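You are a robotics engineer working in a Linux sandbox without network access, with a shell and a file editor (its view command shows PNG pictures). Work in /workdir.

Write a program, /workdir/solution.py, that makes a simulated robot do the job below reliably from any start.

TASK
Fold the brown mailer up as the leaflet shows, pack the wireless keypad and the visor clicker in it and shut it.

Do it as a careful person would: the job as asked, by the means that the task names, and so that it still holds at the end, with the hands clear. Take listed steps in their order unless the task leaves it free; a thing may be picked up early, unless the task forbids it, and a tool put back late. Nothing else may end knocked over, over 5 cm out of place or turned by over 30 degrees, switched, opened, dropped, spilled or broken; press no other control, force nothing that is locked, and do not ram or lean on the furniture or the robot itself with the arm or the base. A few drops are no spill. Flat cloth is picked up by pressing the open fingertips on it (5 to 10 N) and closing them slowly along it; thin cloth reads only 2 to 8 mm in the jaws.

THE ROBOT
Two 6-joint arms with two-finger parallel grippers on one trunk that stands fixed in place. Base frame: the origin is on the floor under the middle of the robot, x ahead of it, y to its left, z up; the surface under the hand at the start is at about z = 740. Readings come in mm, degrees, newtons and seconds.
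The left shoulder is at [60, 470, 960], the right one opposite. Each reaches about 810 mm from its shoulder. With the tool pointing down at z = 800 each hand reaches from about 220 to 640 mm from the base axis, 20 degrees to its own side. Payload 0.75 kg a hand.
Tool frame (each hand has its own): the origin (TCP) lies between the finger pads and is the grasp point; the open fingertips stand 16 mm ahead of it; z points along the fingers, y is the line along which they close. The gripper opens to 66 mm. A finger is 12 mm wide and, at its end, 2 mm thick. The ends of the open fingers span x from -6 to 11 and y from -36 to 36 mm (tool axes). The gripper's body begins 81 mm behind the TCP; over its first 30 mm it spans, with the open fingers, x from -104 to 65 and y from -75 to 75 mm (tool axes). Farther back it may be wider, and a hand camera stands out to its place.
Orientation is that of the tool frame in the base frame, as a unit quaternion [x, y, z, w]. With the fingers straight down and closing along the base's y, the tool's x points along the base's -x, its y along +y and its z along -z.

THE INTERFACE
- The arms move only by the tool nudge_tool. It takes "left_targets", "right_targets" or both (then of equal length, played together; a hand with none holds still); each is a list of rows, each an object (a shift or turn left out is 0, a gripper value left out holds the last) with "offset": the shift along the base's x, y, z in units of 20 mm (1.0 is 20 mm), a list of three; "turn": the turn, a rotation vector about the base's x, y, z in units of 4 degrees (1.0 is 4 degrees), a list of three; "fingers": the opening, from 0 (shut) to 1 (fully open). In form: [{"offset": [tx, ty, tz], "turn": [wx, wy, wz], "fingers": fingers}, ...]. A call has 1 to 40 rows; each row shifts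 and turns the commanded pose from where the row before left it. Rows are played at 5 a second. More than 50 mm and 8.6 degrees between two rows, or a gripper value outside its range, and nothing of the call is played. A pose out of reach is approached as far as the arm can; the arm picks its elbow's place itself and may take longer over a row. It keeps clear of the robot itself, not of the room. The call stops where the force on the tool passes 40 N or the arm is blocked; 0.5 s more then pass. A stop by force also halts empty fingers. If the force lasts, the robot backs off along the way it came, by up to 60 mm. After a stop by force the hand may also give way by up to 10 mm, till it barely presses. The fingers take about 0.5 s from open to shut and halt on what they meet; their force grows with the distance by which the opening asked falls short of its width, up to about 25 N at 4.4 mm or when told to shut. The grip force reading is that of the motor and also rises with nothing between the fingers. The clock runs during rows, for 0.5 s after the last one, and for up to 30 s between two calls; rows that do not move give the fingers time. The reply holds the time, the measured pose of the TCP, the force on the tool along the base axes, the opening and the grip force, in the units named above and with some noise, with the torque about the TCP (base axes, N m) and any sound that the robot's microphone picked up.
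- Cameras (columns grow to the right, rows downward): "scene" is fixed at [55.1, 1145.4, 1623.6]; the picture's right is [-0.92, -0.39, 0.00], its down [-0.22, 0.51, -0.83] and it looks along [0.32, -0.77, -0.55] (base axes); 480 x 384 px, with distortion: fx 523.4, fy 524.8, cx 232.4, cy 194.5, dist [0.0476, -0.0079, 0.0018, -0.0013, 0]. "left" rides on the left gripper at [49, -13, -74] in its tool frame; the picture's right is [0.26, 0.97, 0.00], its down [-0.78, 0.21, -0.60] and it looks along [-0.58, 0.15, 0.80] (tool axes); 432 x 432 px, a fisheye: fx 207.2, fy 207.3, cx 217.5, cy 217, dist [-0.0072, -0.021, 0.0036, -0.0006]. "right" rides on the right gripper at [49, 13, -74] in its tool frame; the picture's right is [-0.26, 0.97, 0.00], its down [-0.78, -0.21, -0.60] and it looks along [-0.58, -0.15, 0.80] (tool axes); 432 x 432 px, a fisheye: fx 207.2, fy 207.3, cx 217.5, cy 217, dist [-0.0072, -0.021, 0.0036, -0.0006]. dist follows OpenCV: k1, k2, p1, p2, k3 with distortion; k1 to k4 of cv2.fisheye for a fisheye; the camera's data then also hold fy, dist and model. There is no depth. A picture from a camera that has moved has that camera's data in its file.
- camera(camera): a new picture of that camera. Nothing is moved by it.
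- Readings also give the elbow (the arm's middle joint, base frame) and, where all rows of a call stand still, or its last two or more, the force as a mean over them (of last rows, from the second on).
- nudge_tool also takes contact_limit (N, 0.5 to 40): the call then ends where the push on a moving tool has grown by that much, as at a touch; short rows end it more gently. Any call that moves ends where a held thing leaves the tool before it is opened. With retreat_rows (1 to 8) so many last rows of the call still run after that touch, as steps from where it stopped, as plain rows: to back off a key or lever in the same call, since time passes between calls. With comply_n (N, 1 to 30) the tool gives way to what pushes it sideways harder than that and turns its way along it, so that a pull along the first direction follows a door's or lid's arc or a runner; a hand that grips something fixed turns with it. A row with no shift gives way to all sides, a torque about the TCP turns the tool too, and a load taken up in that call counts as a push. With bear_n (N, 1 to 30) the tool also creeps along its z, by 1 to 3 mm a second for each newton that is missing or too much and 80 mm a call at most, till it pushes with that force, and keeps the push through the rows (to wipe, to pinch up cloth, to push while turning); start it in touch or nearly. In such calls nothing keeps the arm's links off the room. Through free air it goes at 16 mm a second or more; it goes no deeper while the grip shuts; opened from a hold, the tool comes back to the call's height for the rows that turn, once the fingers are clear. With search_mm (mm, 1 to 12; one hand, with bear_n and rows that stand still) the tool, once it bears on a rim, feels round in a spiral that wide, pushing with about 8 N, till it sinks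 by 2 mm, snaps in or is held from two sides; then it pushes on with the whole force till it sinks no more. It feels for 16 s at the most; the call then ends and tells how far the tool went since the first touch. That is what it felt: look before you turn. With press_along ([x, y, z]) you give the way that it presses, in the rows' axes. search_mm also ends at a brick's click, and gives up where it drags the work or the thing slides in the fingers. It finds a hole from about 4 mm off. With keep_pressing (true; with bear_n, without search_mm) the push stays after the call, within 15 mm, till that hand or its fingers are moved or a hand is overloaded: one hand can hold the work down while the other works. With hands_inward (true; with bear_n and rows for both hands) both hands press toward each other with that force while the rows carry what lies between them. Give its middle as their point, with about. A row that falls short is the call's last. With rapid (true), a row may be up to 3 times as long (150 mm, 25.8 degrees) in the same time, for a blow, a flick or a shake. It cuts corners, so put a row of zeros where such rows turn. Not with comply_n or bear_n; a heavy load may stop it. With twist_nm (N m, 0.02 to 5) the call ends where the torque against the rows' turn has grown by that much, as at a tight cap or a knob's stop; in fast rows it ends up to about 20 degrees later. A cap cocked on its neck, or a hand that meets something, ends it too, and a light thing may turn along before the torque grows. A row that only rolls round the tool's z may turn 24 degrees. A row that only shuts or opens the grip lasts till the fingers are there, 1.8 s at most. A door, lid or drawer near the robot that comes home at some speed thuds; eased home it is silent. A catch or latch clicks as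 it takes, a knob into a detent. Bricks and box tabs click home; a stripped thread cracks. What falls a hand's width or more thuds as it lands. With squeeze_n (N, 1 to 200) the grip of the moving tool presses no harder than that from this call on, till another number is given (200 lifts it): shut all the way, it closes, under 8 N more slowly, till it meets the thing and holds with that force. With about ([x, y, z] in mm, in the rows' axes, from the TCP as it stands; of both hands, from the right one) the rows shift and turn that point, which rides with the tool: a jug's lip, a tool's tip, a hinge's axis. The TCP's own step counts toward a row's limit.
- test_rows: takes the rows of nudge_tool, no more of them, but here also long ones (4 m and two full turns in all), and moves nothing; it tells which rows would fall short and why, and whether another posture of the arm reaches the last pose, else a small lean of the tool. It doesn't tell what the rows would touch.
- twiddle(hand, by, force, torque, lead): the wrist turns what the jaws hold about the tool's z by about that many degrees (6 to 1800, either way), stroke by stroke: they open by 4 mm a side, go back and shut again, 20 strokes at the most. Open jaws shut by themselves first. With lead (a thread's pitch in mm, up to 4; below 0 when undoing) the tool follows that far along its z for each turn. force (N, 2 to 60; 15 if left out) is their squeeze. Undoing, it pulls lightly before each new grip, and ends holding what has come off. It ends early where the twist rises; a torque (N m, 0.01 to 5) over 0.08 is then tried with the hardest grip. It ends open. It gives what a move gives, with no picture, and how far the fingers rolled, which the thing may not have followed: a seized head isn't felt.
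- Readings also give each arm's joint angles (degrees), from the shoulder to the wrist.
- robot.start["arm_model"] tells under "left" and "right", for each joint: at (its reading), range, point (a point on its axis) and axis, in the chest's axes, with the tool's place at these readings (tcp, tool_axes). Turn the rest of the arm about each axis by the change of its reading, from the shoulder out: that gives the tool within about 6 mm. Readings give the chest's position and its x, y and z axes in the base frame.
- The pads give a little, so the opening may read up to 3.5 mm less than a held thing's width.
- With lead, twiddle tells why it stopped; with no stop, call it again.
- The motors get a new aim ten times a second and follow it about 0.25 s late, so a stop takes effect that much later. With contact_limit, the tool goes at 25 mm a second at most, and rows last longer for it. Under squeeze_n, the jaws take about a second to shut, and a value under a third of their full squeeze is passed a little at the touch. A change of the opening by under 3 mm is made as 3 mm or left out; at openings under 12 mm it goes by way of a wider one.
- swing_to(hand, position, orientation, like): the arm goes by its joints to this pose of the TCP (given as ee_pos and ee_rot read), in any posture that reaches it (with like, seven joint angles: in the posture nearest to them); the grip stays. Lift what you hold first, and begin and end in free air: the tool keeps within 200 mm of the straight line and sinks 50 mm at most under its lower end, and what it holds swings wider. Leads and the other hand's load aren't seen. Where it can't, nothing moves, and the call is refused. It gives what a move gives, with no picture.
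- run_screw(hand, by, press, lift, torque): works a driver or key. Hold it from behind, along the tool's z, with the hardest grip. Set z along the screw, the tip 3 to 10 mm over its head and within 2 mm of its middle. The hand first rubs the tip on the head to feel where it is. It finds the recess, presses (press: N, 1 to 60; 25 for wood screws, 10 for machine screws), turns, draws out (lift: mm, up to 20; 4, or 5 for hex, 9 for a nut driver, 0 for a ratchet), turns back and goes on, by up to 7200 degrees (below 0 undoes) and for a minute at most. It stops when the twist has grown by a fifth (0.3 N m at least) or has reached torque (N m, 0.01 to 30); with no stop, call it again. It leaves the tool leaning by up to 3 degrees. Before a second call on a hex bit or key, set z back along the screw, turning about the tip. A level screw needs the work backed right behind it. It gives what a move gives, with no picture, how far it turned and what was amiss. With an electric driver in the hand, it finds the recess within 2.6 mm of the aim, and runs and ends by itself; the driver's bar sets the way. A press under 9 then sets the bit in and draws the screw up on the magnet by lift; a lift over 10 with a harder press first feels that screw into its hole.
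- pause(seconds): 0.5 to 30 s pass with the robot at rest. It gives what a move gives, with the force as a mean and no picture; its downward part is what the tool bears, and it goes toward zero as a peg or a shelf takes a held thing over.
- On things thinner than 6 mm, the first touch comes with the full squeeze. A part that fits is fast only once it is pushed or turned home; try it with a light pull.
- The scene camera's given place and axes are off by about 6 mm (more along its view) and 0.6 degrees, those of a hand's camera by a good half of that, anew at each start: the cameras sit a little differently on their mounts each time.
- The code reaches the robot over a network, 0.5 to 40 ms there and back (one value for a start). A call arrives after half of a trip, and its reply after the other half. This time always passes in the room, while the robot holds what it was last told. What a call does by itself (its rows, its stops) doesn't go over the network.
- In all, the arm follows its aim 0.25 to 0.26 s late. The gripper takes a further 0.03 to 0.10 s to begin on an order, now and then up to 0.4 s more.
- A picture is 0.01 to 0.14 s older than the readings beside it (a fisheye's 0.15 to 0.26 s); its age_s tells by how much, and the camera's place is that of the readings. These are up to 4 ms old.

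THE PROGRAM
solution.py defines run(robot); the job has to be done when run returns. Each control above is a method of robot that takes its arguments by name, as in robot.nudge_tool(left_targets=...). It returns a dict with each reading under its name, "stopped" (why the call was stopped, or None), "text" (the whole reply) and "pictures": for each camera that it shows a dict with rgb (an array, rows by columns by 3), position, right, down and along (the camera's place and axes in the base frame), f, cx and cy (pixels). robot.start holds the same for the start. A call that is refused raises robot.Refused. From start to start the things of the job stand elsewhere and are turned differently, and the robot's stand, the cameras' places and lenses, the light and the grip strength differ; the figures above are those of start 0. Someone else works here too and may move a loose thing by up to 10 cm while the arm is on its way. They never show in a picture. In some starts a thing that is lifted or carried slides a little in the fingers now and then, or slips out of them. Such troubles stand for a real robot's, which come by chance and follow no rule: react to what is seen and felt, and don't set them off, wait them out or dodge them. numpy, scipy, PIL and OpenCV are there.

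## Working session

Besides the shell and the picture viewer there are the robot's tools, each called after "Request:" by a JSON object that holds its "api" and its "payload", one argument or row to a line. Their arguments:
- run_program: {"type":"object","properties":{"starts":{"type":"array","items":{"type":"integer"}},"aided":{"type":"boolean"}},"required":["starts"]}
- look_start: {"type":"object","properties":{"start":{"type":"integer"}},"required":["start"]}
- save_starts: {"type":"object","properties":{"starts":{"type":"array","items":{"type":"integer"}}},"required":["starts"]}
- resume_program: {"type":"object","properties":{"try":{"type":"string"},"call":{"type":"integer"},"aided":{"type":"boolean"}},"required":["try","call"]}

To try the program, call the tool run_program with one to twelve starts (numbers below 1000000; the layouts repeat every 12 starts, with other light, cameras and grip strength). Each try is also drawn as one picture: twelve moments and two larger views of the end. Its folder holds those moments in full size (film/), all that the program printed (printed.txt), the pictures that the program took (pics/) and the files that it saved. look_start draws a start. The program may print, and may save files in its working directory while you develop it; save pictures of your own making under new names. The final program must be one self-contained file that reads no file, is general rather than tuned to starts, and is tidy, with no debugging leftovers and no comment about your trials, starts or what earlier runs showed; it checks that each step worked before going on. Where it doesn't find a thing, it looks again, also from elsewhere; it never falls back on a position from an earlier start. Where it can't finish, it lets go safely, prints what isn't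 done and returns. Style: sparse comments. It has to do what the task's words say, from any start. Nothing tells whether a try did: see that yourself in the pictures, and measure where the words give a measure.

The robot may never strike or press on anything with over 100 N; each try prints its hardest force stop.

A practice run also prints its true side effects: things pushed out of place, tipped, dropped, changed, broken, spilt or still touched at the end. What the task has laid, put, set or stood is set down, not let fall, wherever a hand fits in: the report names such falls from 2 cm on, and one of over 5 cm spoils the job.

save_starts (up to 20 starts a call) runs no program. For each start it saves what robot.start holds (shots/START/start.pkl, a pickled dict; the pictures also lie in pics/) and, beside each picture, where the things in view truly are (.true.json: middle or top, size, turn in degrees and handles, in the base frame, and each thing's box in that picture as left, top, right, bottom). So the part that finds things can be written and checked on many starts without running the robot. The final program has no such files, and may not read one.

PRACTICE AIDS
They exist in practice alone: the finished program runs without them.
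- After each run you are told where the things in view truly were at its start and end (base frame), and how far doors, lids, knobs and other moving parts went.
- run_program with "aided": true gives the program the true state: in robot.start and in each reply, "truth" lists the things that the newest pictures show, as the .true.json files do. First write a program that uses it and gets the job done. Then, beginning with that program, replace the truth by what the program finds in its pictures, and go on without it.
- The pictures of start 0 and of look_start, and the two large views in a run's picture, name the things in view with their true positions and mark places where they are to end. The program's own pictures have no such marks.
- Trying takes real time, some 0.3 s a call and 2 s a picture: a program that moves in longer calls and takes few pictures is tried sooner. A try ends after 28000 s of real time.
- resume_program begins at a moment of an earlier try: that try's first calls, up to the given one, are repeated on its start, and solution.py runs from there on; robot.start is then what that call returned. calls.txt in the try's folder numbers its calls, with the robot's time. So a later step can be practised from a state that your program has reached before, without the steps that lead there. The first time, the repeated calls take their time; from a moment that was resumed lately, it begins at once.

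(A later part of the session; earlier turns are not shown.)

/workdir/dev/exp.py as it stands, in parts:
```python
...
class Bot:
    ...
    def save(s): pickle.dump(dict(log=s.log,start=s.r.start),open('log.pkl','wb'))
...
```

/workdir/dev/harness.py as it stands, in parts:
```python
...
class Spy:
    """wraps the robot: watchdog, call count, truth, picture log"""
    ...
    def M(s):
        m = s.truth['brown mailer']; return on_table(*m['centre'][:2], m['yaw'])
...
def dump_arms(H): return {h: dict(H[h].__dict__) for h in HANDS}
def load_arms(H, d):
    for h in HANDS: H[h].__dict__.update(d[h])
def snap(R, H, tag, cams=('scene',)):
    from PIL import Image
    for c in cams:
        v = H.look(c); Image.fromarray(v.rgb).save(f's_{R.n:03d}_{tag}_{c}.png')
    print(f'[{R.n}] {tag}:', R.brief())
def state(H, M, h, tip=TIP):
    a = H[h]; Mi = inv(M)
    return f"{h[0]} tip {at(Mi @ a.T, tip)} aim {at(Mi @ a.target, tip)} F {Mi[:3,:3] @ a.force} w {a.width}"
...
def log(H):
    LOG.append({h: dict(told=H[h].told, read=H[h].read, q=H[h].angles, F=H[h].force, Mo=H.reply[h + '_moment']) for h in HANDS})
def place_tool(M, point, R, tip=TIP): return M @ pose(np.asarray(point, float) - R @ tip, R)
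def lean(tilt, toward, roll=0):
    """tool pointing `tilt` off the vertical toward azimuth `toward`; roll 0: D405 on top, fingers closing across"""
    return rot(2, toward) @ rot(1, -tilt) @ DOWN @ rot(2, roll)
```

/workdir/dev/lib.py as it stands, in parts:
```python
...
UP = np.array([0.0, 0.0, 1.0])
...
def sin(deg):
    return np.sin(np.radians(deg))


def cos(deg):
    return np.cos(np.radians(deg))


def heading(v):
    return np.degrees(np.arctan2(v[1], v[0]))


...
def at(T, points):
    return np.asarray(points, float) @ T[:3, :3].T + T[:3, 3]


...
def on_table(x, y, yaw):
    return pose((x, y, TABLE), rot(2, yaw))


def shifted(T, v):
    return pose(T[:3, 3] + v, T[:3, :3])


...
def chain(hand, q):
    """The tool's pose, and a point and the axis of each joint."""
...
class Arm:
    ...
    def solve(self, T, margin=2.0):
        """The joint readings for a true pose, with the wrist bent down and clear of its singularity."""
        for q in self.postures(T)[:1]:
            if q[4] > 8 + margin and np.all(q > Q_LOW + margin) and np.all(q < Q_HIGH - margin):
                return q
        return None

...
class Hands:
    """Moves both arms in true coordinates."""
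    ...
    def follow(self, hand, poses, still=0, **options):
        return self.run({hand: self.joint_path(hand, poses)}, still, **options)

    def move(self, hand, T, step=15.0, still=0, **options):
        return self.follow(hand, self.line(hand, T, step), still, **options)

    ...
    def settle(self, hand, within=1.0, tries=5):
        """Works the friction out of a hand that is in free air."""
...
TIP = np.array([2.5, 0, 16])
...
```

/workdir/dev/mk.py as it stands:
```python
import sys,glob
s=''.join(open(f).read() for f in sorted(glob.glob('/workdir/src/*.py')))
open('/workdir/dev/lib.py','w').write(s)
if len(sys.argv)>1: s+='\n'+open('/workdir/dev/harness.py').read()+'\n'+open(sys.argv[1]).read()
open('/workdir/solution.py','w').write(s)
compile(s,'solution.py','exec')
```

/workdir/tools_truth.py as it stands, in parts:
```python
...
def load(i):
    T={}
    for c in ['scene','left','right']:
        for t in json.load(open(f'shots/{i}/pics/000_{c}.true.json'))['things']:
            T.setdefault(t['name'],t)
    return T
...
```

Request:
{"api": "resume_program", "payload": {
  "try": "007_start55",
  "call": 43,
  "aided": true
}}

```text
start 55: the program ran to its end; ended at 202 s after 58 calls; force stops 0; side effects: wj mailer is still touched; picture: runs/009_start55/film.png
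truly, at the start (base frame, mm): brown mailer middle [315.0, 5.0, 741.0], turned -84.0 degrees; wireless keypad middle [530.0, -281.0, 749.0], turned -144.0 degrees; brown mailer inside top [319.0, 5.0, 743.0], turned -84.0 degrees; visor clicker middle [429.0, 254.0, 748.0], turned 108.0 degrees; brown mailer right back ear middle [411.0, -96.0, 741.0], turned to 0.0 degrees (shut 90.0, open 0.0); brown mailer right wall top middle [330.0, -148.0, 741.0], turned to 0.0 degrees (shut 90.0, open 0.0); brown mailer right inner wall middle [333.0, -181.0, 741.0], turned to 0.0 degrees (shut 90.0, open 0.0); brown mailer right outer wall middle [327.0, -114.0, 741.0], turned to -0.0 degrees (shut 90.0, open 0.0); brown mailer right lid wing middle [497.0, -77.0, 741.0], turned to 0.0 degrees (shut 90.0, open 0.0); brown mailer right front ear middle [240.0, -113.0, 741.0], turned to -0.0 degrees (shut 90.0, open 0.0); brown mailer back wall middle [401.0, 13.0, 741.0], turned to -0.0 degrees (shut 90.0, open 0.0); brown mailer lid middle [486.0, 22.0, 741.0], turned to -0.0 degrees (shut 90.0, open 0.0); brown mailer front wall middle [228.0, -4.0, 741.0], turned to 0.0 degrees (shut 90.0, open 0.0); brown mailer left outer wall middle [303.0, 123.0, 741.0], turned to -0.0 degrees (shut 90.0, open 0.0); brown mailer left front ear middle [219.0, 105.0, 741.0], turned to -0.0 degrees (shut 90.0, open 0.0); brown mailer left wall top middle [300.0, 157.0, 741.0], turned to 0.0 degrees (shut 90.0, open 0.0)
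truly, at the end (base frame, mm): brown mailer middle [363.0, -25.0, 741.0], turned -86.0 degrees; wireless keypad middle [530.0, -281.0, 749.0], turned -144.0 degrees; brown mailer inside top [367.0, -25.0, 743.0], turned -86.0 degrees; visor clicker middle [429.0, 254.0, 748.0], turned 108.0 degrees; brown mailer left outer wall middle [354.0, 94.0, 742.0], turned to 0.0 degrees (shut 90.0, open 0.0); brown mailer left back ear middle [440.0, 91.0, 742.0], turned to 0.1 degrees (shut 90.0, open 0.0); brown mailer left wall top middle [352.0, 127.0, 742.0], turned to -0.0 degrees (shut 90.0, open 0.0); brown mailer right front ear middle [285.0, -141.0, 742.0], turned to -0.0 degrees (shut 90.0, open 0.0); brown mailer front wall middle [276.0, -31.0, 742.0], turned to 0.2 degrees (shut 90.0, open 0.0); brown mailer back wall middle [450.0, -19.0, 741.0], turned to 0.0 degrees (shut 90.0, open 0.0); brown mailer left front ear middle [270.0, 78.0, 742.0], turned to 0.0 degrees (shut 90.0, open 0.0); brown mailer left inner wall middle [350.0, 160.0, 742.0], turned to -0.0 degrees (shut 90.0, open 0.0); brown mailer right outer wall middle [371.0, -144.0, 742.0], turned to 0.1 degrees (shut 90.0, open 0.0); brown mailer right wall top middle [374.0, -178.0, 742.0], turned to -0.0 degrees (shut 90.0, open 0.0); brown mailer left lid wing middle [528.0, 86.0, 742.0], turned to 0.0 degrees (shut 90.0, open 0.0); brown mailer right inner wall middle [376.0, -211.0, 742.0], turned to -0.0 degrees (shut 90.0, open 0.0)
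truly, parts that move: brown mailer right back ear turns from 90 (shut) to 0 (open) degrees: 0 at the start, 0 to 0.4 on the way, 0.3 at the end; brown mailer right wall top turns from 90 (shut) to 0 (open) degrees: 0 at the start, 0 to 0 on the way, -0 at the end; brown mailer right inner wall turns from 90 (shut) to 0 (open) degrees: 0 at the start, 0 to 0 on the way, -0 at the end; brown mailer right outer wall turns from 90 (shut) to 0 (open) degrees: -0 at the start, -0 to 0.1 on the way, 0.1 at the end; brown mailer right lid wing turns from 90 (shut) to 0 (open) degrees: 0 at the start, 0 to 0 on the way, 0 at the end; brown mailer right front ear turns from 90 (shut) to 0 (open) degrees: -0 at the start, -0 to -0 on the way, -0 at the end; brown mailer back wall turns from 90 (shut) to 0 (open) degrees: -0 at the start, -0 to -0 on the way, 0 at the end; brown mailer lid turns from 90 (shut) to 0 (open) degrees: -0 at the start, -0 to -0 on the way, -0 at the end
6.7] aim [-43.2  55.9 -19.8] F [10.2  7.8 20.1] w 0.0
[17] held: box [364.0, -28.0, 741.0] -86.0 tilt 0 
  [19] ODD right hand out of reach, approached as far as the arm can: row 3 (row 3: the arm would meet the robot's body; short by 5.0 mm and 0.0 degrees)
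1.3476271862600697 r tip [  52.5 -125.    21.2] aim [  53.9 -125.8   19.5] F [ 2.  -0.3  2. ] w 66.1
r tip [  52.8 -122.8   27.4] aim [  55.  -124.    21.5] F [ 0.8 -0.4 -4.7] w 66.1
r tip [  56.4 -120.1   21.8] aim [  55.  -121.    21.5] F [ 4.3 -2.5  1.9] w 66.1
r tip [  55.7 -117.2   21.4] aim [  55.  -118.    21.5] F [ 5.6 -3.3  1.7] w 66.1
r tip [  55.1 -115.8   21.6] aim [  55.  -116.    21.5] F [ 5.9 -3.6  1.3] w 66.1
r tip [  54.1 -113.3   21.8] aim [  55.  -114.    21.5] F [ 5.9 -3.2  1.2] w 66.1
r tip [  55.4 -111.    21.9] aim [  55.  -112.    21.5] F [ 5.9 -3.2  1.4] w 66.1
[32] edge: box [364.0, -26.0, 741.0] -86.0 tilt 0 
r tip [  53.3 -109.6   32. ] aim [  55.  -112.4   26.3] F [-0.3 -0.1 -4.7] w 66.1
[34] a5: box [364.0, -26.0, 741.0] -86.0 tilt 0 
r tip [  52.8 -109.8   36. ] aim [  55.  -111.8   31.2] F [ 0.1  0.  -4.5] w 66.1
[36] a10: box [364.0, -26.0, 741.0] -86.0 tilt 0 
r tip [  54.  -108.5   46.1] aim [  55.  -109.5   40.7] F [ 0.8 -0.6 -4.6] w 66.1
[38] a20: box [364.0, -26.0, 741.0] -86.0 tilt 0 
r tip [ 52.9 -97.9  60.9] aim [ 55.  -98.5  56.4] F [ 0.1 -0.4 -4.6] w 66.1
[40] a40: box [363.0, -26.0, 741.0] -86.0 tilt 0 
r tip [ 53.  -83.2  72.2] aim [ 55.  -83.4  67. ] F [ 0.5 -0.3 -4.6] w 66.1
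[42] a60: box [363.0, -26.0, 741.0] -86.0 tilt 0 
r tip [ 55.1 -57.2  72.9] aim [ 55.  -57.5  72.5] F [ 5.9 -4.6  0.2] w 66.1
[44] a90: box [363.0, -26.0, 741.0] -86.0 tilt 0 
r tip [ 54.8 -56.7  73.1] aim [ 55.  -57.5  72.5] F [ 5.6 -4.   0.6] w 66.1
[46] up90: box [363.0, -26.0, 741.0] -86.0 tilt 0 
r tip [ 54.4 -94.8  55.1] aim [ 55.  -95.4  53.8] F [-1.4  1.2  2.5] w 66.1
[48] back90: box [363.0, -26.0, 741.0] -86.0 tilt 0 
r tip [ 56.1 -39.8  69.3] aim [ 55.  -40.3  69.8] F [ 6.7 -4.9  0.2] w 66.1
[50] up110: box [363.0, -26.0, 741.0] -86.0 tilt 0 
r tip [ 52.  -94.5  54.5] aim [ 55.  -95.4  53.8] F [-1.4  1.1  2.5] w 66.1
[52] back110: box [363.0, -26.0, 741.0] -86.0 tilt 0 
r tip [ 53.3 -24.   61.8] aim [ 55.  -25.1  61.4] F [ 5.5 -4.3  1.4] w 66.1
[54] up130: box [363.0, -26.0, 741.0] -86.0 tilt 0 
r tip [ 52.6 -94.5  55.2] aim [ 55.  -95.4  53.8] F [-1.6  1.4  2.5] w 66.1
[56] back130: box [363.0, -26.0, 741.0] -86.0 tilt 0 
[58] later: box [363.0, -25.0, 741.0] -86.0 tilt 0
```

```bash
cd /workdir && head -3 runs/009_start55/calls.txt | cut -c1-200; tail -3 runs/009_start55/calls.txt | cut -c1-200; head -8 runs/009_start55/printed.txt; ls runs/009_start55/pics | head -5
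```

```text
1 0.8 s swing_to
2 1.6 s swing_to
3 3.9 s nudge_tool
99 171.0 s camera
100 201.6 s pause
101 201.6 s camera
3.3465948163441226 l tip [-65.3  15.1   8.7] aim [-65.  15.   7.] F [-0.7 -0.2  3.2] w 0.0
l tip [-66.7  14.5   7. ] aim [-76.7   8.1  -8.5] F [ 5.8  3.4 13.4] w 0.0
l tip [-28.2  67.1   6.7] aim [-35.8  69.6  -8.5] F [ -8.5 -10.5  19.5] w 0.0
l tip [-28.3  67.1   6.7] aim [-43.2  55.9 -19.8] F [10.2  7.8 20.1] w 0.0
[17] held: box [364.0, -28.0, 741.0] -86.0 tilt 0 
  [19] ODD right hand out of reach, approached as far as the arm can: row 3 (row 3: the arm would meet the robot's body; short by 5.0 mm and 0.0 degrees)
1.3476271862600697 r tip [  52.5 -125.    21.2] aim [  53.9 -125.8   19.5] F [ 2.  -0.3  2. ] w 66.1
r tip [  52.8 -122.8   27.4] aim [  55.  -124.    21.5] F [ 0.8 -0.4 -4.7] w 66.1
077_scene.json
077_scene.png
092_scene.json
092_scene.png
093_right.json
```

```bash
cd /workdir && cat >> dev/harness.py <<'E'
def mark(R, H, name, **kw):
    n = R.n + getattr(R, 'base', 0) if 'base' in R.__dict__ else R.n
    pickle.dump(dict(arms=dump_arms(H), n=n, **kw), open(f'mark_{name}.pkl', 'wb')); print(f'MARK {name} call {n}')
def resume(robot, path):
    R = Spy(robot); H = Hands(R); C = pickle.load(open(path, 'rb')); load_arms(H, C['arms']); R.base = C['n']; return R, H, C
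def touch(H,h,way=(0,0,-1),most=16,tip=TIP):
    a=H[h];way=np.array(way,float);T0=a.target
    for i in range(2,most+1,2):
        H.follow(h,[shifted(T0,i*way)])
        if (at(a.target,tip)-at(a.T,tip))@way>2.8: break
    return (at(a.T,tip)-at(T0,tip))@way
def push(H,h,F,tip=TIP,K=np.array([3,3.7,4.8,1.,3.,1.])):
    a=H[h];q=a.q;T,P,A=chain(h,q);tau=np.cross(A,(at(T,tip)-P)/1000)@np.array(F,float)
    H.run({h:[q+tau/K]},2)
E
cat > dev/e3.py <<'E'
def run(robot):
    R,H,C=resume(robot,'/workdir/dev/cal55.pkl');M=on_table(*C['place'])
    G=M@inv(on_table(315,5,-84))
    RL=lean(35,0)
    H['left'].opening=0
    TL=place_tool(M,(-65,15,60),RL)
    H.run({'left':H.arc('left',H['left'].solve(TL))})
    H.move('left',place_tool(M,(-65,15,12),RL));H.settle('left');print(touch(H,'left'),state(H,M,'left'));log(H)
    push(H,'left',(0,0,-10));print(state(H,M,'left'))
    H.move('left',shifted(H['left'].target,(95,-35,0)),step=5,still=2);print(state(H,M,'left'));log(H)
    push(H,'left',(0,0,-14));print(state(H,M,'left'))
    snap(R,H,'held');M=G@R.M()
    mark(R,H,'held',M=M,G=G)
    RR=lean(8,90,-90);tip=np.array([2.5,33,16.])
    H.run({'right':H.arc('right',H['right'].solve(place_tool(M,(55,-124,60),RR,tip)))})
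    H.move('right',place_tool(M,(55,-124,6),RR,tip));H.settle('right');print(touch(H,'right',tip=tip),state(H,M,'right',tip));log(H)
    z0=at(inv(M)@H['right'].T,tip)[2]
    for y in (-124,-121,-118,-116,-114,-112):
        H.move('right',place_tool(M,(55,y,z0+.3),RR,tip),still=2);print(state(H,M,'right',tip));log(H)
    snap(R,H,'edge',('scene','right','left'))
    def arc(a,r): return place_tool(M,(55,-56.5-r*cos(a)-1*sin(a),z0+1.3+r*sin(a)-1*cos(a)),RR,tip)
    last=0
    for a,r in ((5,56),(10,56),(20,56),(40,54),(60,52),(90,50)):
        H.follow('right',[arc(b,r) for b in np.linspace(last,a,5)[1:]],still=2);last=a;print(state(H,M,'right',tip));log(H)
        snap(R,H,f'a{a}')
    for top in (90,110,130):
        H.follow('right',[arc(b,50) for b in np.linspace(last,top,8)],still=2);print(state(H,M,'right',tip));log(H)
        snap(R,H,f'up{top}')
        H.follow('right',[arc(b,50) for b in np.linspace(top,40,8)],still=2);last=40;print(state(H,M,'right',tip));log(H)
        snap(R,H,f'back{top}')
    R.pause(seconds=30);snap(R,H,'later')
E
python3 dev/mk.py dev/e3.py
```

```text
(no output)
```

Request:
{"api": "resume_program", "payload": {
  "try": "007_start55",
  "call": 43,
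  "aided": true
}}

```text
start 55: the program ran to its end; ended at 204 s after 59 calls; force stops 0; side effects: wj mailer is still touched; picture: runs/010_start55/film.png
truly, at the start (base frame, mm): brown mailer middle [315.0, 5.0, 741.0], turned -84.0 degrees; wireless keypad middle [530.0, -281.0, 749.0], turned -144.0 degrees; brown mailer inside top [319.0, 5.0, 743.0], turned -84.0 degrees; visor clicker middle [429.0, 254.0, 748.0], turned 108.0 degrees; brown mailer right back ear middle [411.0, -96.0, 741.0], turned to 0.0 degrees (shut 90.0, open 0.0); brown mailer right wall top middle [330.0, -148.0, 741.0], turned to 0.0 degrees (shut 90.0, open 0.0); brown mailer right inner wall middle [333.0, -181.0, 741.0], turned to 0.0 degrees (shut 90.0, open 0.0); brown mailer right outer wall middle [327.0, -114.0, 741.0], turned to -0.0 degrees (shut 90.0, open 0.0); brown mailer right lid wing middle [497.0, -77.0, 741.0], turned to 0.0 degrees (shut 90.0, open 0.0); brown mailer right front ear middle [240.0, -113.0, 741.0], turned to -0.0 degrees (shut 90.0, open 0.0); brown mailer back wall middle [401.0, 13.0, 741.0], turned to -0.0 degrees (shut 90.0, open 0.0); brown mailer lid middle [486.0, 22.0, 741.0], turned to -0.0 degrees (shut 90.0, open 0.0); brown mailer front wall middle [228.0, -4.0, 741.0], turned to 0.0 degrees (shut 90.0, open 0.0); brown mailer left outer wall middle [303.0, 123.0, 741.0], turned to -0.0 degrees (shut 90.0, open 0.0); brown mailer left front ear middle [219.0, 105.0, 741.0], turned to -0.0 degrees (shut 90.0, open 0.0); brown mailer left wall top middle [300.0, 157.0, 741.0], turned to 0.0 degrees (shut 90.0, open 0.0)
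truly, at the end (base frame, mm): brown mailer middle [392.0, -32.0, 741.0], turned -88.0 degrees; wireless keypad middle [530.0, -281.0, 749.0], turned -144.0 degrees; brown mailer inside top [396.0, -32.0, 743.0], turned -88.0 degrees; visor clicker middle [429.0, 254.0, 748.0], turned 108.0 degrees; brown mailer left outer wall middle [387.0, 87.0, 742.0], turned to 0.0 degrees (shut 90.0, open 0.0); brown mailer right front ear middle [311.0, -145.0, 742.0], turned to -0.0 degrees (shut 90.0, open 0.0); brown mailer front wall middle [305.0, -35.0, 742.0], turned to 0.9 degrees (shut 90.0, open 0.0); brown mailer left back ear middle [473.0, 81.0, 742.0], turned to 0.1 degrees (shut 90.0, open 0.0); brown mailer left wall top middle [385.0, 121.0, 742.0], turned to -0.0 degrees (shut 90.0, open 0.0); brown mailer back wall middle [479.0, -28.0, 741.0], turned to 0.0 degrees (shut 90.0, open 0.0); brown mailer right outer wall middle [397.0, -151.0, 742.0], turned to 0.1 degrees (shut 90.0, open 0.0); brown mailer left front ear middle [302.0, 74.0, 742.0], turned to 0.0 degrees (shut 90.0, open 0.0); brown mailer left inner wall middle [384.0, 154.0, 742.0], turned to -0.0 degrees (shut 90.0, open 0.0); brown mailer right wall top middle [398.0, -185.0, 742.0], turned to -0.0 degrees (shut 90.0, open 0.0); brown mailer right inner wall middle [399.0, -218.0, 742.0], turned to -0.0 degrees (shut 90.0, open 0.0); brown mailer left lid wing middle [561.0, 75.0, 742.0], turned to 0.0 degrees (shut 90.0, open 0.0)
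truly, parts that move: brown mailer right back ear turns from 90 (shut) to 0 (open) degrees: 0 at the start, 0 to 0 on the way, 0 at the end; brown mailer right wall top turns from 90 (shut) to 0 (open) degrees: 0 at the start, 0 to 0 on the way, -0 at the end; brown mailer right inner wall turns from 90 (shut) to 0 (open) degrees: 0 at the start, 0 to 0 on the way, -0 at the end; brown mailer right outer wall turns from 90 (shut) to 0 (open) degrees: -0 at the start, -0 to 0.2 on the way, 0.1 at the end; brown mailer right lid wing turns from 90 (shut) to 0 (open) degrees: 0 at the start, 0 to 0 on the way, 0 at the end; brown mailer right front ear turns from 90 (shut) to 0 (open) degrees: -0 at the start, -0 to -0 on the way, -0 at the end; brown mailer back wall turns from 90 (shut) to 0 (open) degrees: -0 at the start, -0 to -0 on the way, 0 at the end; brown mailer lid turns from 90 (shut) to 0 (open) degrees: -0 at the start, -0 to -0 on the way, -0 at the end
5  -6. ] F [ 6.4  3.8 12. ] w 0.0
l tip [-20.4  98.2   6.8] aim [-29.2 100.8  -6. ] F [ -7.5 -10.3  17.1] w 0.0
l tip [-20.6  98.2   6.7] aim [-32.4  88.7 -18.4] F [ 2.2  3.6 19.6] w 0.0
[14] held: box [392.0, -32.0, 741.0] -88.0 tilt 0 
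MARK held call 57
4.818099006419516 r tip [  55.5 -124.5    1.2] aim [  55. -124.   -2.] F [ 6.8 -4.   9.6] w 66.1
r tip [  53.6 -122.7    4. ] aim [  55.  -124.     1.5] F [-4.8  1.9 -3. ] w 66.1
r tip [  56.1 -120.7    1. ] aim [  55.  -121.     1.5] F [ 6.  -4.4  5. ] w 66.1
r tip [  56.  -120.7    1. ] aim [  55.  -118.     1.5] F [ 8.  -7.2  6.5] w 66.1
r tip [  56.  -120.5    1. ] aim [  55.  -116.     1.5] F [ 9.8 -9.3  9.5] w 66.1
r tip [  55.6 -119.4    1.1] aim [  55.  -114.     1.5] F [ 8.5 -9.6  8.7] w 66.1
r tip [  55.5 -118.4    1.3] aim [  55.  -112.     1.5] F [ 7.4 -8.9  8.2] w 66.1
[33] edge: box [392.0, -32.0, 741.0] -88.0 tilt 0 
r tip [  55.9 -114.7    4.8] aim [  55.  -112.4    6.4] F [-0.9 -1.8 -5.7] w 66.1
[35] a5: box [392.0, -32.0, 741.0] -88.0 tilt 0 front=3
r tip [  54.2 -111.    14.3] aim [  55.  -111.8   11.2] F [-2.2  1.1 -4. ] w 66.1
[37] a10: box [392.0, -32.0, 741.0] -88.0 tilt 0 
r tip [  54.6 -109.7   21.9] aim [  55.  -109.5   20.7] F [ 0.4 -0.7 -4.1] w 66.1
[39] a20: box [392.0, -32.0, 741.0] -88.0 tilt 0 
r tip [ 55.7 -98.3  38.6] aim [ 55.  -98.5  36.4] F [ 0.7 -0.7 -4.5] w 66.1
[41] a40: box [392.0, -32.0, 741.0] -88.0 tilt 0 
r tip [ 55.8 -82.5  49.7] aim [ 55.  -83.4  47. ] F [ 1.4 -1.  -3.9] w 66.1
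[43] a60: box [392.0, -32.0, 741.0] -88.0 tilt 0 
r tip [ 57.2 -58.5  48.7] aim [ 55.  -57.5  52.5] F [ 6.3 -4.7  1. ] w 66.1
[45] a90: box [392.0, -32.0, 741.0] -88.0 tilt 0 
r tip [ 56.9 -58.1  49. ] aim [ 55.  -57.5  52.5] F [ 5.6 -4.2  0.9] w 66.1
[47] up90: box [392.0, -32.0, 741.0] -88.0 tilt 0 
r tip [ 57.3 -95.6  31.2] aim [ 55.  -95.4  33.9] F [-1.3  0.9  2.3] w 66.1
[49] back90: box [392.0, -32.0, 741.0] -88.0 tilt 0 
r tip [ 57.  -40.6  45.4] aim [ 55.  -40.3  49.8] F [ 6.5 -5.   1. ] w 66.1
[51] up110: box [392.0, -32.0, 741.0] -88.0 tilt 0 
r tip [ 56.2 -95.2  32. ] aim [ 55.  -95.4  33.9] F [0.5 0.3 1.7] w 66.1
[53] back110: box [392.0, -32.0, 741.0] -88.0 tilt 0 
r tip [ 57.  -26.2  43.5] aim [ 55.  -25.1  41.4] F [ 14.2 -12.1   7.1] w 66.1
[55] up130: box [392.0, -32.0, 741.0] -88.0 tilt 0 
r tip [ 56.6 -96.3  34.1] aim [ 55.  -95.4  33.9] F [-2.   1.6  2.4] w 66.1
[57] back130: box [392.0, -32.0, 741.0] -88.0 tilt 0 
[59] later: box [392.0, -32.0, 741.0] -88.0 tilt 0
```

```bash
cd /workdir && cat > dev/e4.py <<'E'
def run(robot):
    R,H,C=resume(robot,'/workdir/runs/010_start55/mark_held.pkl');M=C['M'];G=C['G']
    RR=lean(10,90,-90);tip=np.array([2.5,33,16.])
    H.run({'right':H.arc('right',H['right'].solve(place_tool(M,(55,-120,60),RR,tip)))})
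    H.move('right',place_tool(M,(55,-120,6),RR,tip));H.settle('right');print(touch(H,'right',tip=tip),state(H,M,'right',tip));log(H)
    z0=at(inv(M)@H['right'].T,tip)[2]
    for y in (-112,-106):
        H.move('right',place_tool(M,(55,y,z0),RR,tip),still=2);print(state(H,M,'right',tip));log(H)
    snap(R,H,'edge',('scene','right','left'))
    def arc(a,r): return place_tool(M,(55,-56.5-r*cos(a)-1*sin(a),z0+1+r*sin(a)-1*cos(a)),RR,tip)
    last=0
    for a,r in ((3,49),(6,49),(10,49),(20,49),(30,50),(45,50),(60,50),(90,50)):
        H.follow('right',[arc(b,r) for b in np.linspace(last,a,5)[1:]],still=2);last=a;print(state(H,M,'right',tip));log(H)
        snap(R,H,f'a{a}')
    for top in (90,110,130):
        H.follow('right',[arc(b,50) for b in np.linspace(last,top,8)],still=2);print(state(H,M,'right',tip));log(H)
        snap(R,H,f'up{top}')
        H.follow('right',[arc(b,50) for b in np.linspace(top,40,8)],still=2);last=40;print(state(H,M,'right',tip));log(H)
        snap(R,H,f'back{top}')
    R.pause(seconds=30);snap(R,H,'later')
E
python3 dev/mk.py dev/e4.py
```

```text
(no output)
```

Request:
{"api": "resume_program", "payload": {
  "try": "010_start55",
  "call": 57,
  "aided": true
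}}

```text
start 55: the program ran to its end; ended at 205 s after 47 calls; force stops 0; side effects: wj mailer is still touched; picture: runs/011_start55/film.png
truly, at the start (base frame, mm): brown mailer middle [315.0, 5.0, 741.0], turned -84.0 degrees; wireless keypad middle [530.0, -281.0, 749.0], turned -144.0 degrees; brown mailer inside top [319.0, 5.0, 743.0], turned -84.0 degrees; visor clicker middle [429.0, 254.0, 748.0], turned 108.0 degrees; brown mailer right back ear middle [411.0, -96.0, 741.0], turned to 0.0 degrees (shut 90.0, open 0.0); brown mailer right wall top middle [330.0, -148.0, 741.0], turned to 0.0 degrees (shut 90.0, open 0.0); brown mailer right inner wall middle [333.0, -181.0, 741.0], turned to 0.0 degrees (shut 90.0, open 0.0); brown mailer right outer wall middle [327.0, -114.0, 741.0], turned to -0.0 degrees (shut 90.0, open 0.0); brown mailer right lid wing middle [497.0, -77.0, 741.0], turned to 0.0 degrees (shut 90.0, open 0.0); brown mailer right front ear middle [240.0, -113.0, 741.0], turned to -0.0 degrees (shut 90.0, open 0.0); brown mailer back wall middle [401.0, 13.0, 741.0], turned to -0.0 degrees (shut 90.0, open 0.0); brown mailer lid middle [486.0, 22.0, 741.0], turned to -0.0 degrees (shut 90.0, open 0.0); brown mailer front wall middle [228.0, -4.0, 741.0], turned to 0.0 degrees (shut 90.0, open 0.0); brown mailer left outer wall middle [303.0, 123.0, 741.0], turned to -0.0 degrees (shut 90.0, open 0.0); brown mailer left front ear middle [219.0, 105.0, 741.0], turned to -0.0 degrees (shut 90.0, open 0.0); brown mailer left wall top middle [300.0, 157.0, 741.0], turned to 0.0 degrees (shut 90.0, open 0.0)
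truly, at the end (base frame, mm): brown mailer middle [394.0, -32.0, 741.0], turned -86.0 degrees; wireless keypad middle [530.0, -281.0, 749.0], turned -144.0 degrees; brown mailer inside top [398.0, -32.0, 743.0], turned -86.0 degrees; visor clicker middle [429.0, 254.0, 748.0], turned 108.0 degrees; brown mailer left outer wall middle [387.0, 87.0, 742.0], turned to 0.0 degrees (shut 90.0, open 0.0); brown mailer front wall middle [307.0, -37.0, 742.0], turned to 0.0 degrees (shut 90.0, open 0.0); brown mailer right front ear middle [315.0, -147.0, 742.0], turned to -0.0 degrees (shut 90.0, open 0.0); brown mailer left back ear middle [473.0, 83.0, 742.0], turned to 0.1 degrees (shut 90.0, open 0.0); brown mailer left wall top middle [384.0, 121.0, 742.0], turned to -0.0 degrees (shut 90.0, open 0.0); brown mailer back wall middle [481.0, -26.0, 741.0], turned to 0.0 degrees (shut 90.0, open 0.0); brown mailer right outer wall middle [401.0, -151.0, 742.0], turned to 0.1 degrees (shut 90.0, open 0.0); brown mailer left front ear middle [302.0, 72.0, 742.0], turned to 0.0 degrees (shut 90.0, open 0.0); brown mailer left inner wall middle [382.0, 154.0, 742.0], turned to -0.0 degrees (shut 90.0, open 0.0); brown mailer right wall top middle [404.0, -184.0, 742.0], turned to -0.0 degrees (shut 90.0, open 0.0); brown mailer left lid wing middle [561.0, 78.0, 742.0], turned to 0.0 degrees (shut 90.0, open 0.0); brown mailer right inner wall middle [406.0, -218.0, 742.0], turned to -0.0 degrees (shut 90.0, open 0.0)
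truly, parts that move: brown mailer right back ear turns from 90 (shut) to 0 (open) degrees: 0 at the start, 0 to 0 on the way, 0 at the end; brown mailer right wall top turns from 90 (shut) to 0 (open) degrees: 0 at the start, 0 to 0 on the way, -0 at the end; brown mailer right inner wall turns from 90 (shut) to 0 (open) degrees: 0 at the start, 0 to 0 on the way, -0 at the end; brown mailer right outer wall turns from 90 (shut) to 0 (open) degrees: -0 at the start, -0 to 0.2 on the way, 0.1 at the end; brown mailer right lid wing turns from 90 (shut) to 0 (open) degrees: 0 at the start, 0 to 0 on the way, 0 at the end; brown mailer right front ear turns from 90 (shut) to 0 (open) degrees: -0 at the start, -0 to -0 on the way, -0 at the end; brown mailer back wall turns from 90 (shut) to 0 (open) degrees: -0 at the start, -0 to -0 on the way, 0 at the end; brown mailer lid turns from 90 (shut) to 0 (open) degrees: -0 at the start, -0 to -0 on the way, -0 at the end
4.753842478660658 r tip [  55.2 -120.5    1.2] aim [  55. -120.   -2.] F [ 6.5 -5.1  9.5] w 66.1
r tip [  55.7 -114.8    1.2] aim [  55.  -112.     1.2] F [ 6.2 -6.2  3. ] w 66.1
r tip [  55.9 -114.5    1.2] aim [  55.  -106.     1.2] F [ 10.6 -12.3   8. ] w 66.1
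[17] edge: box [392.0, -32.0, 741.0] -88.0 tilt 0 
r tip [  56.3 -113.2    2.8] aim [  55.  -105.5    3.8] F [ 1.5 -6.2 -2.9] w 66.1
[19] a3: box [393.0, -32.0, 741.0] -87.0 tilt 0 
r tip [  56.3 -112.9    3.1] aim [  55.  -105.3    6.4] F [ 1.9 -6.  -4.2] w 66.1
[21] a6: box [393.0, -32.0, 741.0] -87.0 tilt 0 front=2
r tip [  56.5 -112.3    4.2] aim [  55.  -104.9    9.8] F [ 1.8 -5.7 -6.2] w 66.1
[23] a10: box [393.0, -32.0, 741.0] -87.0 tilt 0 front=3
r tip [  55.4 -103.7   18.8] aim [  55.  -102.9   18.1] F [ 0.6 -0.8 -4.2] w 66.1
[25] a20: box [394.0, -32.0, 741.0] -86.0 tilt 0 
r tip [  54.8 -100.2   27.4] aim [  55.  -100.3   26.4] F [ 0.7 -0.8 -4.6] w 66.1
[27] a30: box [394.0, -32.0, 741.0] -86.0 tilt 0 
r tip [ 54.8 -92.9  38.5] aim [ 55.  -92.6  36.9] F [ 0.9 -0.7 -4.3] w 66.1
[29] a45: box [394.0, -32.0, 741.0] -86.0 tilt 0 
r tip [ 55.4 -82.1  46.3] aim [ 55.  -82.4  45. ] F [ 1.1 -1.3 -4.2] w 66.1
[31] a60: box [394.0, -32.0, 741.0] -86.0 tilt 0 
r tip [ 56.4 -58.6  51.5] aim [ 55.  -57.5  52.2] F [ 6.4 -4.4  1.1] w 66.1
[33] a90: box [394.0, -32.0, 741.0] -86.0 tilt 0 
r tip [ 56.1 -58.2  51.7] aim [ 55.  -57.5  52.2] F [ 5.6 -4.1  0.9] w 66.1
[35] up90: box [394.0, -32.0, 741.0] -86.0 tilt 0 
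r tip [ 56.4 -95.   32.7] aim [ 55.  -95.4  33.6] F [-2.   1.2  2.3] w 66.1
[37] back90: box [394.0, -32.0, 741.0] -86.0 tilt 0 
r tip [ 54.8 -40.5  48.8] aim [ 55.  -40.3  49.6] F [ 5.9 -4.9  0.9] w 66.1
[39] up110: box [394.0, -32.0, 741.0] -86.0 tilt 0 
r tip [ 53.8 -94.1  34.2] aim [ 55.  -95.4  33.6] F [-1.8  1.7  2.1] w 66.1
[41] back110: box [394.0, -32.0, 741.0] -86.0 tilt 0 
r tip [ 55.5 -25.2  43.5] aim [ 55.  -25.1  41.2] F [11.6 -9.6  4.8] w 66.1
[43] up130: box [394.0, -32.0, 741.0] -86.0 tilt 0 
r tip [ 54.8 -95.1  35.2] aim [ 55.  -95.4  33.6] F [-2.   1.4  2.6] w 66.1
[45] back130: box [394.0, -32.0, 741.0] -86.0 tilt 0 
[47] later: box [394.0, -32.0, 741.0] -86.0 tilt 0
```

```bash
cd /workdir && cat > dev/sheet.py <<'E'
import sys,glob,re
from PIL import Image,ImageDraw
# usage: sheet.py run pattern cols [crop x0 y0 x1 y1] [scale]
run=glob.glob(f'/workdir/runs/{int(sys.argv[1]):03d}_*');run=sorted(run)
if ':' in sys.argv[2]: st,pat=sys.argv[2].split(':');run=[r for r in run if r.endswith('start'+st)]
else: pat=sys.argv[2]
fs=[f for f in sorted(glob.glob(run[0]+'/s_*.png')) if re.search(pat,f.split('/')[-1])]
cols=int(sys.argv[3]);crop=[int(a) for a in sys.argv[4:8]];sc=float(sys.argv[8]) if len(sys.argv)>8 else 1
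ims=[]
for f in fs:
    im=Image.open(f)
    if crop and 'scene' in f: im=im.crop(crop)
    if 'scene' in f or not crop: im=im.resize((int(im.width*sc),int(im.height*sc)),Image.BICUBIC)
    ImageDraw.Draw(im).text((3,3),f.split('/')[-1][2:-4],fill=(255,255,0));ims.append(im)
w=max(i.width for i in ims);h=max(i.height for i in ims)
S=Image.new('RGB',(w*min(cols,len(ims)),h*((len(ims)+cols-1)//cols)))
for k,i in enumerate(ims): S.paste(i,(w*(k%cols),h*(k//cols)))
S.save('/workdir/v/s.png');print(len(ims),S.size)
E
python3 dev/sheet.py 11 'edge|a10_' 4 220 100 440 300 2
```

```text
4 (1760, 432)
```

View /workdir/v/s.png

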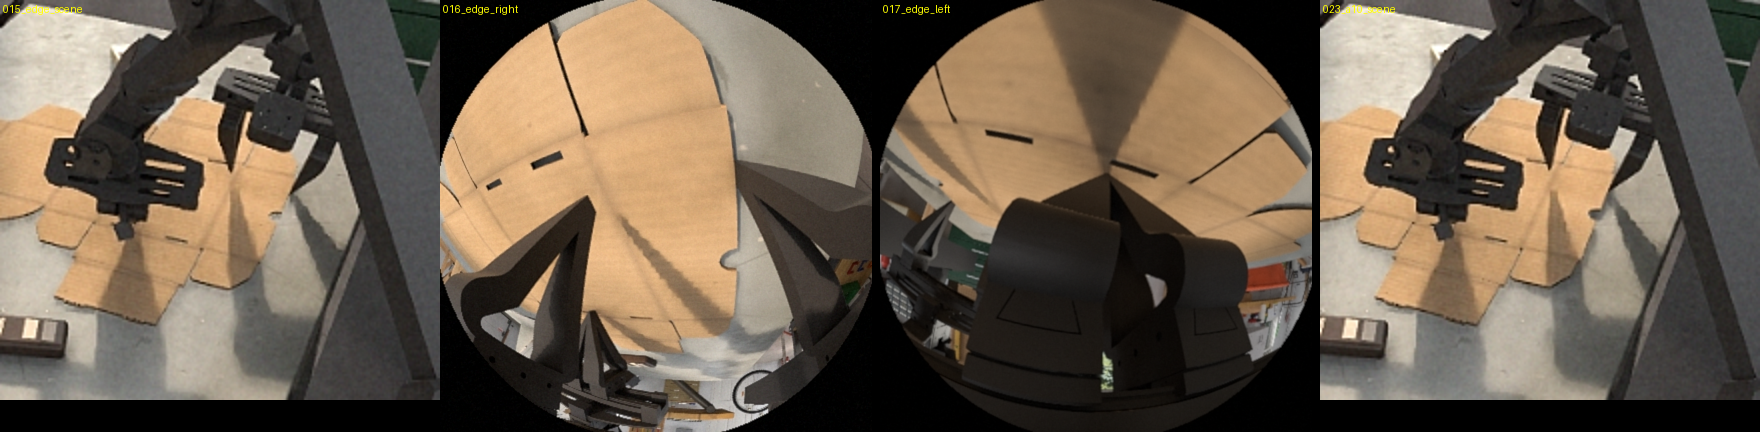

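```bash
cd /workdir && cat > dev/e4.py <<'E'
def hook(R,H,M,h,crease,way,L,tilt,steps,pre=8,roll=-90):
    crease=np.array([*crease,0.]);way=np.array([*way,0.])
    RR=lean(tilt,heading(-way),roll);tip=np.array([2.5,33,16.])
    if (RR@tip)[2]>(RR@TIP)[2]: tip[1]*=-1
    P=lambda r,z:place_tool(M,crease+r*way+z*UP,RR,tip)
    H.run({h:H.arc(h,H[h].solve(P(L+4,70)))})
    H.move(h,P(L+4,7));H.settle(h);touch(H,h,tip=tip);print(state(H,M,h,tip))
    z0=at(inv(M)@H[h].T,tip)[2]
    H.move(h,P(L-pre,z0),step=4,still=2);print(state(H,M,h,tip))
    arc=lambda a,r:P(r*cos(a),z0+r*sin(a))
    last=0
    for a,r in steps:
        H.follow(h,[arc(b,L-r) for b in np.linspace(last,a,5)[1:]],still=2);last=a;print(a,state(H,M,h,tip))
        snap(R,H,f'a{a}',(h,))
    return arc
def run(robot):
    R,H,C=resume(robot,'/workdir/runs/010_start55/mark_held.pkl');M=C['M'];G=C['G']
    hook(R,H,M,'right',(88.5,0),(1,0),126.5,45,[(2,8),(4,8),(7,8),(10,8),(20,8),(30,8),(45,8),(60,8),(30,8),(10,0)])
    H.move('right',shifted(H['right'].target,(0,-20,70)));snap(R,H,'left',('scene','right'))
    hook(R,H,M,'right',(85,-80),(1,0),52,30,[(4,8),(8,8),(14,8),(20,8),(30,8),(45,8),(60,8),(90,8),(45,8),(15,0)])
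    H.move('right',shifted(H['right'].target,(0,-20,70)));snap(R,H,'left',('scene','right'))
E
python3 dev/mk.py dev/e4.py
```

```text
(no output)
```

Request:
{"api": "resume_program", "payload": {
  "try": "010_start55",
  "call": 57,
  "aided": true
}}

```text
start 55: the program crashed; ended at 164 s after 33 calls; force stops 0; side effects: wj mailer is still touched; picture: runs/012_start55/film.png
truly, at the start (base frame, mm): brown mailer middle [315.0, 5.0, 741.0], turned -84.0 degrees; wireless keypad middle [530.0, -281.0, 749.0], turned -144.0 degrees; brown mailer inside top [319.0, 5.0, 743.0], turned -84.0 degrees; visor clicker middle [429.0, 254.0, 748.0], turned 108.0 degrees; brown mailer right back ear middle [411.0, -96.0, 741.0], turned to 0.0 degrees (shut 90.0, open 0.0); brown mailer right wall top middle [330.0, -148.0, 741.0], turned to 0.0 degrees (shut 90.0, open 0.0); brown mailer right inner wall middle [333.0, -181.0, 741.0], turned to 0.0 degrees (shut 90.0, open 0.0); brown mailer right outer wall middle [327.0, -114.0, 741.0], turned to -0.0 degrees (shut 90.0, open 0.0); brown mailer right lid wing middle [497.0, -77.0, 741.0], turned to 0.0 degrees (shut 90.0, open 0.0); brown mailer right front ear middle [240.0, -113.0, 741.0], turned to -0.0 degrees (shut 90.0, open 0.0); brown mailer back wall middle [401.0, 13.0, 741.0], turned to -0.0 degrees (shut 90.0, open 0.0); brown mailer lid middle [486.0, 22.0, 741.0], turned to -0.0 degrees (shut 90.0, open 0.0); brown mailer front wall middle [228.0, -4.0, 741.0], turned to 0.0 degrees (shut 90.0, open 0.0); brown mailer left outer wall middle [303.0, 123.0, 741.0], turned to -0.0 degrees (shut 90.0, open 0.0); brown mailer left front ear middle [219.0, 105.0, 741.0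], turned to -0.0 degrees (shut 90.0, open 0.0); brown mailer left wall top middle [300.0, 157.0, 741.0], turned to 0.0 degrees (shut 90.0, open 0.0)
truly, at the end (base frame, mm): brown mailer middle [392.0, -32.0, 741.0], turned -88.0 degrees; wireless keypad middle [530.0, -281.0, 749.0], turned -144.0 degrees; brown mailer inside top [396.0, -32.0, 743.0], turned -88.0 degrees; visor clicker middle [429.0, 254.0, 748.0], turned 108.0 degrees; brown mailer left outer wall middle [387.0, 87.0, 741.0], turned to 0.0 degrees (shut 90.0, open 0.0); brown mailer left back ear middle [473.0, 81.0, 742.0], turned to 0.1 degrees (shut 90.0, open 0.0); brown mailer left wall top middle [386.0, 121.0, 742.0], turned to 0.0 degrees (shut 90.0, open 0.0); brown mailer back wall middle [479.0, -29.0, 741.0], turned to 0.0 degrees (shut 90.0, open 0.0); brown mailer left front ear middle [302.0, 75.0, 742.0], turned to 0.0 degrees (shut 90.0, open 0.0); brown mailer left inner wall middle [385.0, 154.0, 742.0], turned to -0.0 degrees (shut 90.0, open 0.0); brown mailer front wall middle [305.0, -35.0, 742.0], turned to 0.2 degrees (shut 90.0, open 0.0); brown mailer right inner wall middle [398.0, -218.0, 742.0], turned to 0.3 degrees (shut 90.0, open 0.0); brown mailer right wall top middle [397.0, -184.0, 742.0], turned to 0.1 degrees (shut 90.0, open 0.0); brown mailer left lid wing middle [561.0, 74.0, 742.0], turned to 0.0 degrees (shut 90.0, open 0.0); brown mailer right outer wall middle [396.0, -151.0, 742.0], turned to 0.2 degrees (shut 90.0, open 0.0); brown mailer lid middle [564.0, -25.0, 742.0], turned to -0.0 degrees (shut 90.0, open 0.0)
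truly, parts that move: brown mailer right back ear turns from 90 (shut) to 0 (open) degrees: 0 at the start, 0 to 0 on the way, 0 at the end; brown mailer right wall top turns from 90 (shut) to 0 (open) degrees: 0 at the start, 0 to 4.8 on the way, 0.1 at the end; brown mailer right inner wall turns from 90 (shut) to 0 (open) degrees: 0 at the start, 0 to 4.8 on the way, 0.3 at the end; brown mailer right outer wall turns from 90 (shut) to 0 (open) degrees: -0 at the start, -0 to 0.9 on the way, 0.2 at the end; brown mailer right lid wing turns from 90 (shut) to 0 (open) degrees: 0 at the start, 0 to 0 on the way, 0 at the end; brown mailer right front ear turns from 90 (shut) to 0 (open) degrees: -0 at the start, -0 to -0 on the way, -0 at the end; brown mailer back wall turns from 90 (shut) to 0 (open) degrees: -0 at the start, -0 to -0 on the way, 0 at the end; brown mailer lid turns from 90 (shut) to 0 (open) degrees: -0 at the start, -0 to -0 on the way, -0 at the end
r tip [218.6  -1.4   2.7] aim [219.  -0.  -1.] F [  6.9 -10.1  17.1] w 65.0
r tip [214.1   3.6   3.1] aim [207.   -0.    2.7] F [ 9.2 -1.7 -2.5] w 66.1
2 r tip [213.7   3.6   6.1] aim [206.9  -0.    6.8] F [ 6.9  4.9 -5.4] w 66.1
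[12] a2: box [392.0, -32.0, 741.0] -88.0 tilt 0 
4 r tip [213.4   3.1   9.2] aim [206.7  -0.   11. ] F [ 6.1  3.9 -5.2] w 66.1
[14] a4: box [392.0, -32.0, 741.0] -88.0 tilt 0 Rinner=2 Rtop=2
7 r tip [212.4   2.9  15.5] aim [206.1  -0.   17.1] F [ 5.9  4.1 -4.7] w 66.1
[16] a7: box [392.0, -32.0, 741.0] -88.0 tilt 0 Rinner=5 Rtop=5
10 r tip [204.5  -0.   23.6] aim [205.2  -0.   23.3] F [-1.7  4.8 -5.1] w 66.1
[18] a10: box [392.0, -32.0, 741.0] -88.0 tilt 0 
20 r tip [199.5  -0.1  44.1] aim [199.9  -0.   43.2] F [ 0.4 -1.2 -4.5] w 66.1
[20] a20: box [392.0, -32.0, 741.0] -88.0 tilt 0 
30 r tip [190.6  -0.3  62.5] aim [191.1  -0.   62. ] F [ 0.1 -1.1 -4.4] w 66.1
[22] a30: box [392.0, -32.0, 741.0] -88.0 tilt 0 
45 r tip [170.7  -2.1  86.5] aim [172.3  -0.   86.5] F [ 0.2 -0.2 -4.5] w 66.1
[24] a45: box [392.0, -32.0, 741.0] -88.0 tilt 0 
60 r tip [148.   -2.3 106.7] aim [147.7  -0.  105.3] F [ 0.9 -0.  -3.9] w 66.1
[26] a60: box [392.0, -32.0, 741.0] -88.0 tilt 0 
30 r tip [191.4   0.4  60.3] aim [191.1  -0.   62. ] F [-0.5  1.2  2.5] w 66.1
[28] a30: box [392.0, -32.0, 741.0] -88.0 tilt 0 
10 r tip [213.4  -0.   23.9] aim [213.1  -0.   24.7] F [-0.6  1.7  2.6] w 66.1
[30] a10: box [392.0, -32.0, 741.0] -88.0 tilt 0 
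[33] left: box [392.0, -32.0, 741.0] -88.0 tilt 0 
Traceback (most recent call last):
  File "solution.py", line 715, in run
    hook(R,H,M,'right',(85,-80),(1,0),52,30,[(4,8),(8,8),(14,8),(20,8),(30,8),(45,8),(60,8),(90,8),(45,8),(15,0)])
    ~~~~^^^^^^^^^^^^^^^^^^^^^^^^^^^^^^^^^^^^^^^^^^^^^^^^^^^^^^^^^^^^^^^^^^^^^^^^^^^^^^^^^^^^^^^^^^^^^^^^^^^^^^^^^^
  File "solution.py", line 701, in hook
    H.run({h:H.arc(h,H[h].solve(P(L+4,70)))})
             ~~~~~^^^^^^^^^^^^^^^^^^^^^^^^^
  File "solution.py", line 482, in arc
    n = int(np.max(np.abs(q - start) * (1.8, 1.8, 1.8, 1, 1, 1)) / 7) + 1
                          ~~^~~~~~~
TypeError: unsupported operand type(s) for -: 'NoneType' and 'float'
```

```bash
cd /workdir && cat > dev/e4.py <<'E'
def hook(R,H,M,h,crease,way,L,tilt,steps,pre=8,roll=-90,down=0):
    print('---- tilt',tilt,'pre',pre)
    crease=np.array([*crease,0.]);way=np.array([*way,0.])
    RR=lean(tilt,heading(-way),roll);tip=np.array([2.5,33,16.])
    if (RR@tip)[2]>(RR@TIP)[2]: tip[1]*=-1
    P=lambda r,z:place_tool(M,crease+r*way+z*UP,RR,tip)
    H.run({h:H.arc(h,H[h].solve(P(L+2,40)))})
    H.move(h,P(L+2,7));H.settle(h);touch(H,h,tip=tip)
    z0=at(inv(M)@H[h].T,tip)[2]
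    H.move(h,P(L-pre,z0-down),step=4,still=2);print(state(H,M,h,tip))
    arc=lambda a,r:P(r*cos(a),z0+r*sin(a))
    last=0
    for a in steps:
        H.follow(h,[arc(b,L-pre) for b in np.linspace(last,a,3)[1:]],still=2);last=a;print(a,state(H,M,h,tip))
        p=at(inv(M)@H[h].T,tip)
        if np.hypot((p-crease)@way,p[2]-z0)<L-pre+1.5: break
    snap(R,H,f'a{a}',(h,))
    H.move(h,shifted(arc(a,L+10),(0,0,10)))
    return arc
def run(robot):
    R,H,C=resume(robot,'/workdir/runs/010_start55/mark_held.pkl');M=C['M'];G=C['G']
    for tilt,pre in ((4,10),(4,18),(15,18)):
        hook(R,H,M,'right',(40,-56.5),(0,-1),60,tilt,[3,6,9,12,15,18,22,26,30,36,45],pre)
        snap(R,H,'after');M=G@R.M()
E
python3 dev/mk.py dev/e4.py
```

```text
(no output)
```

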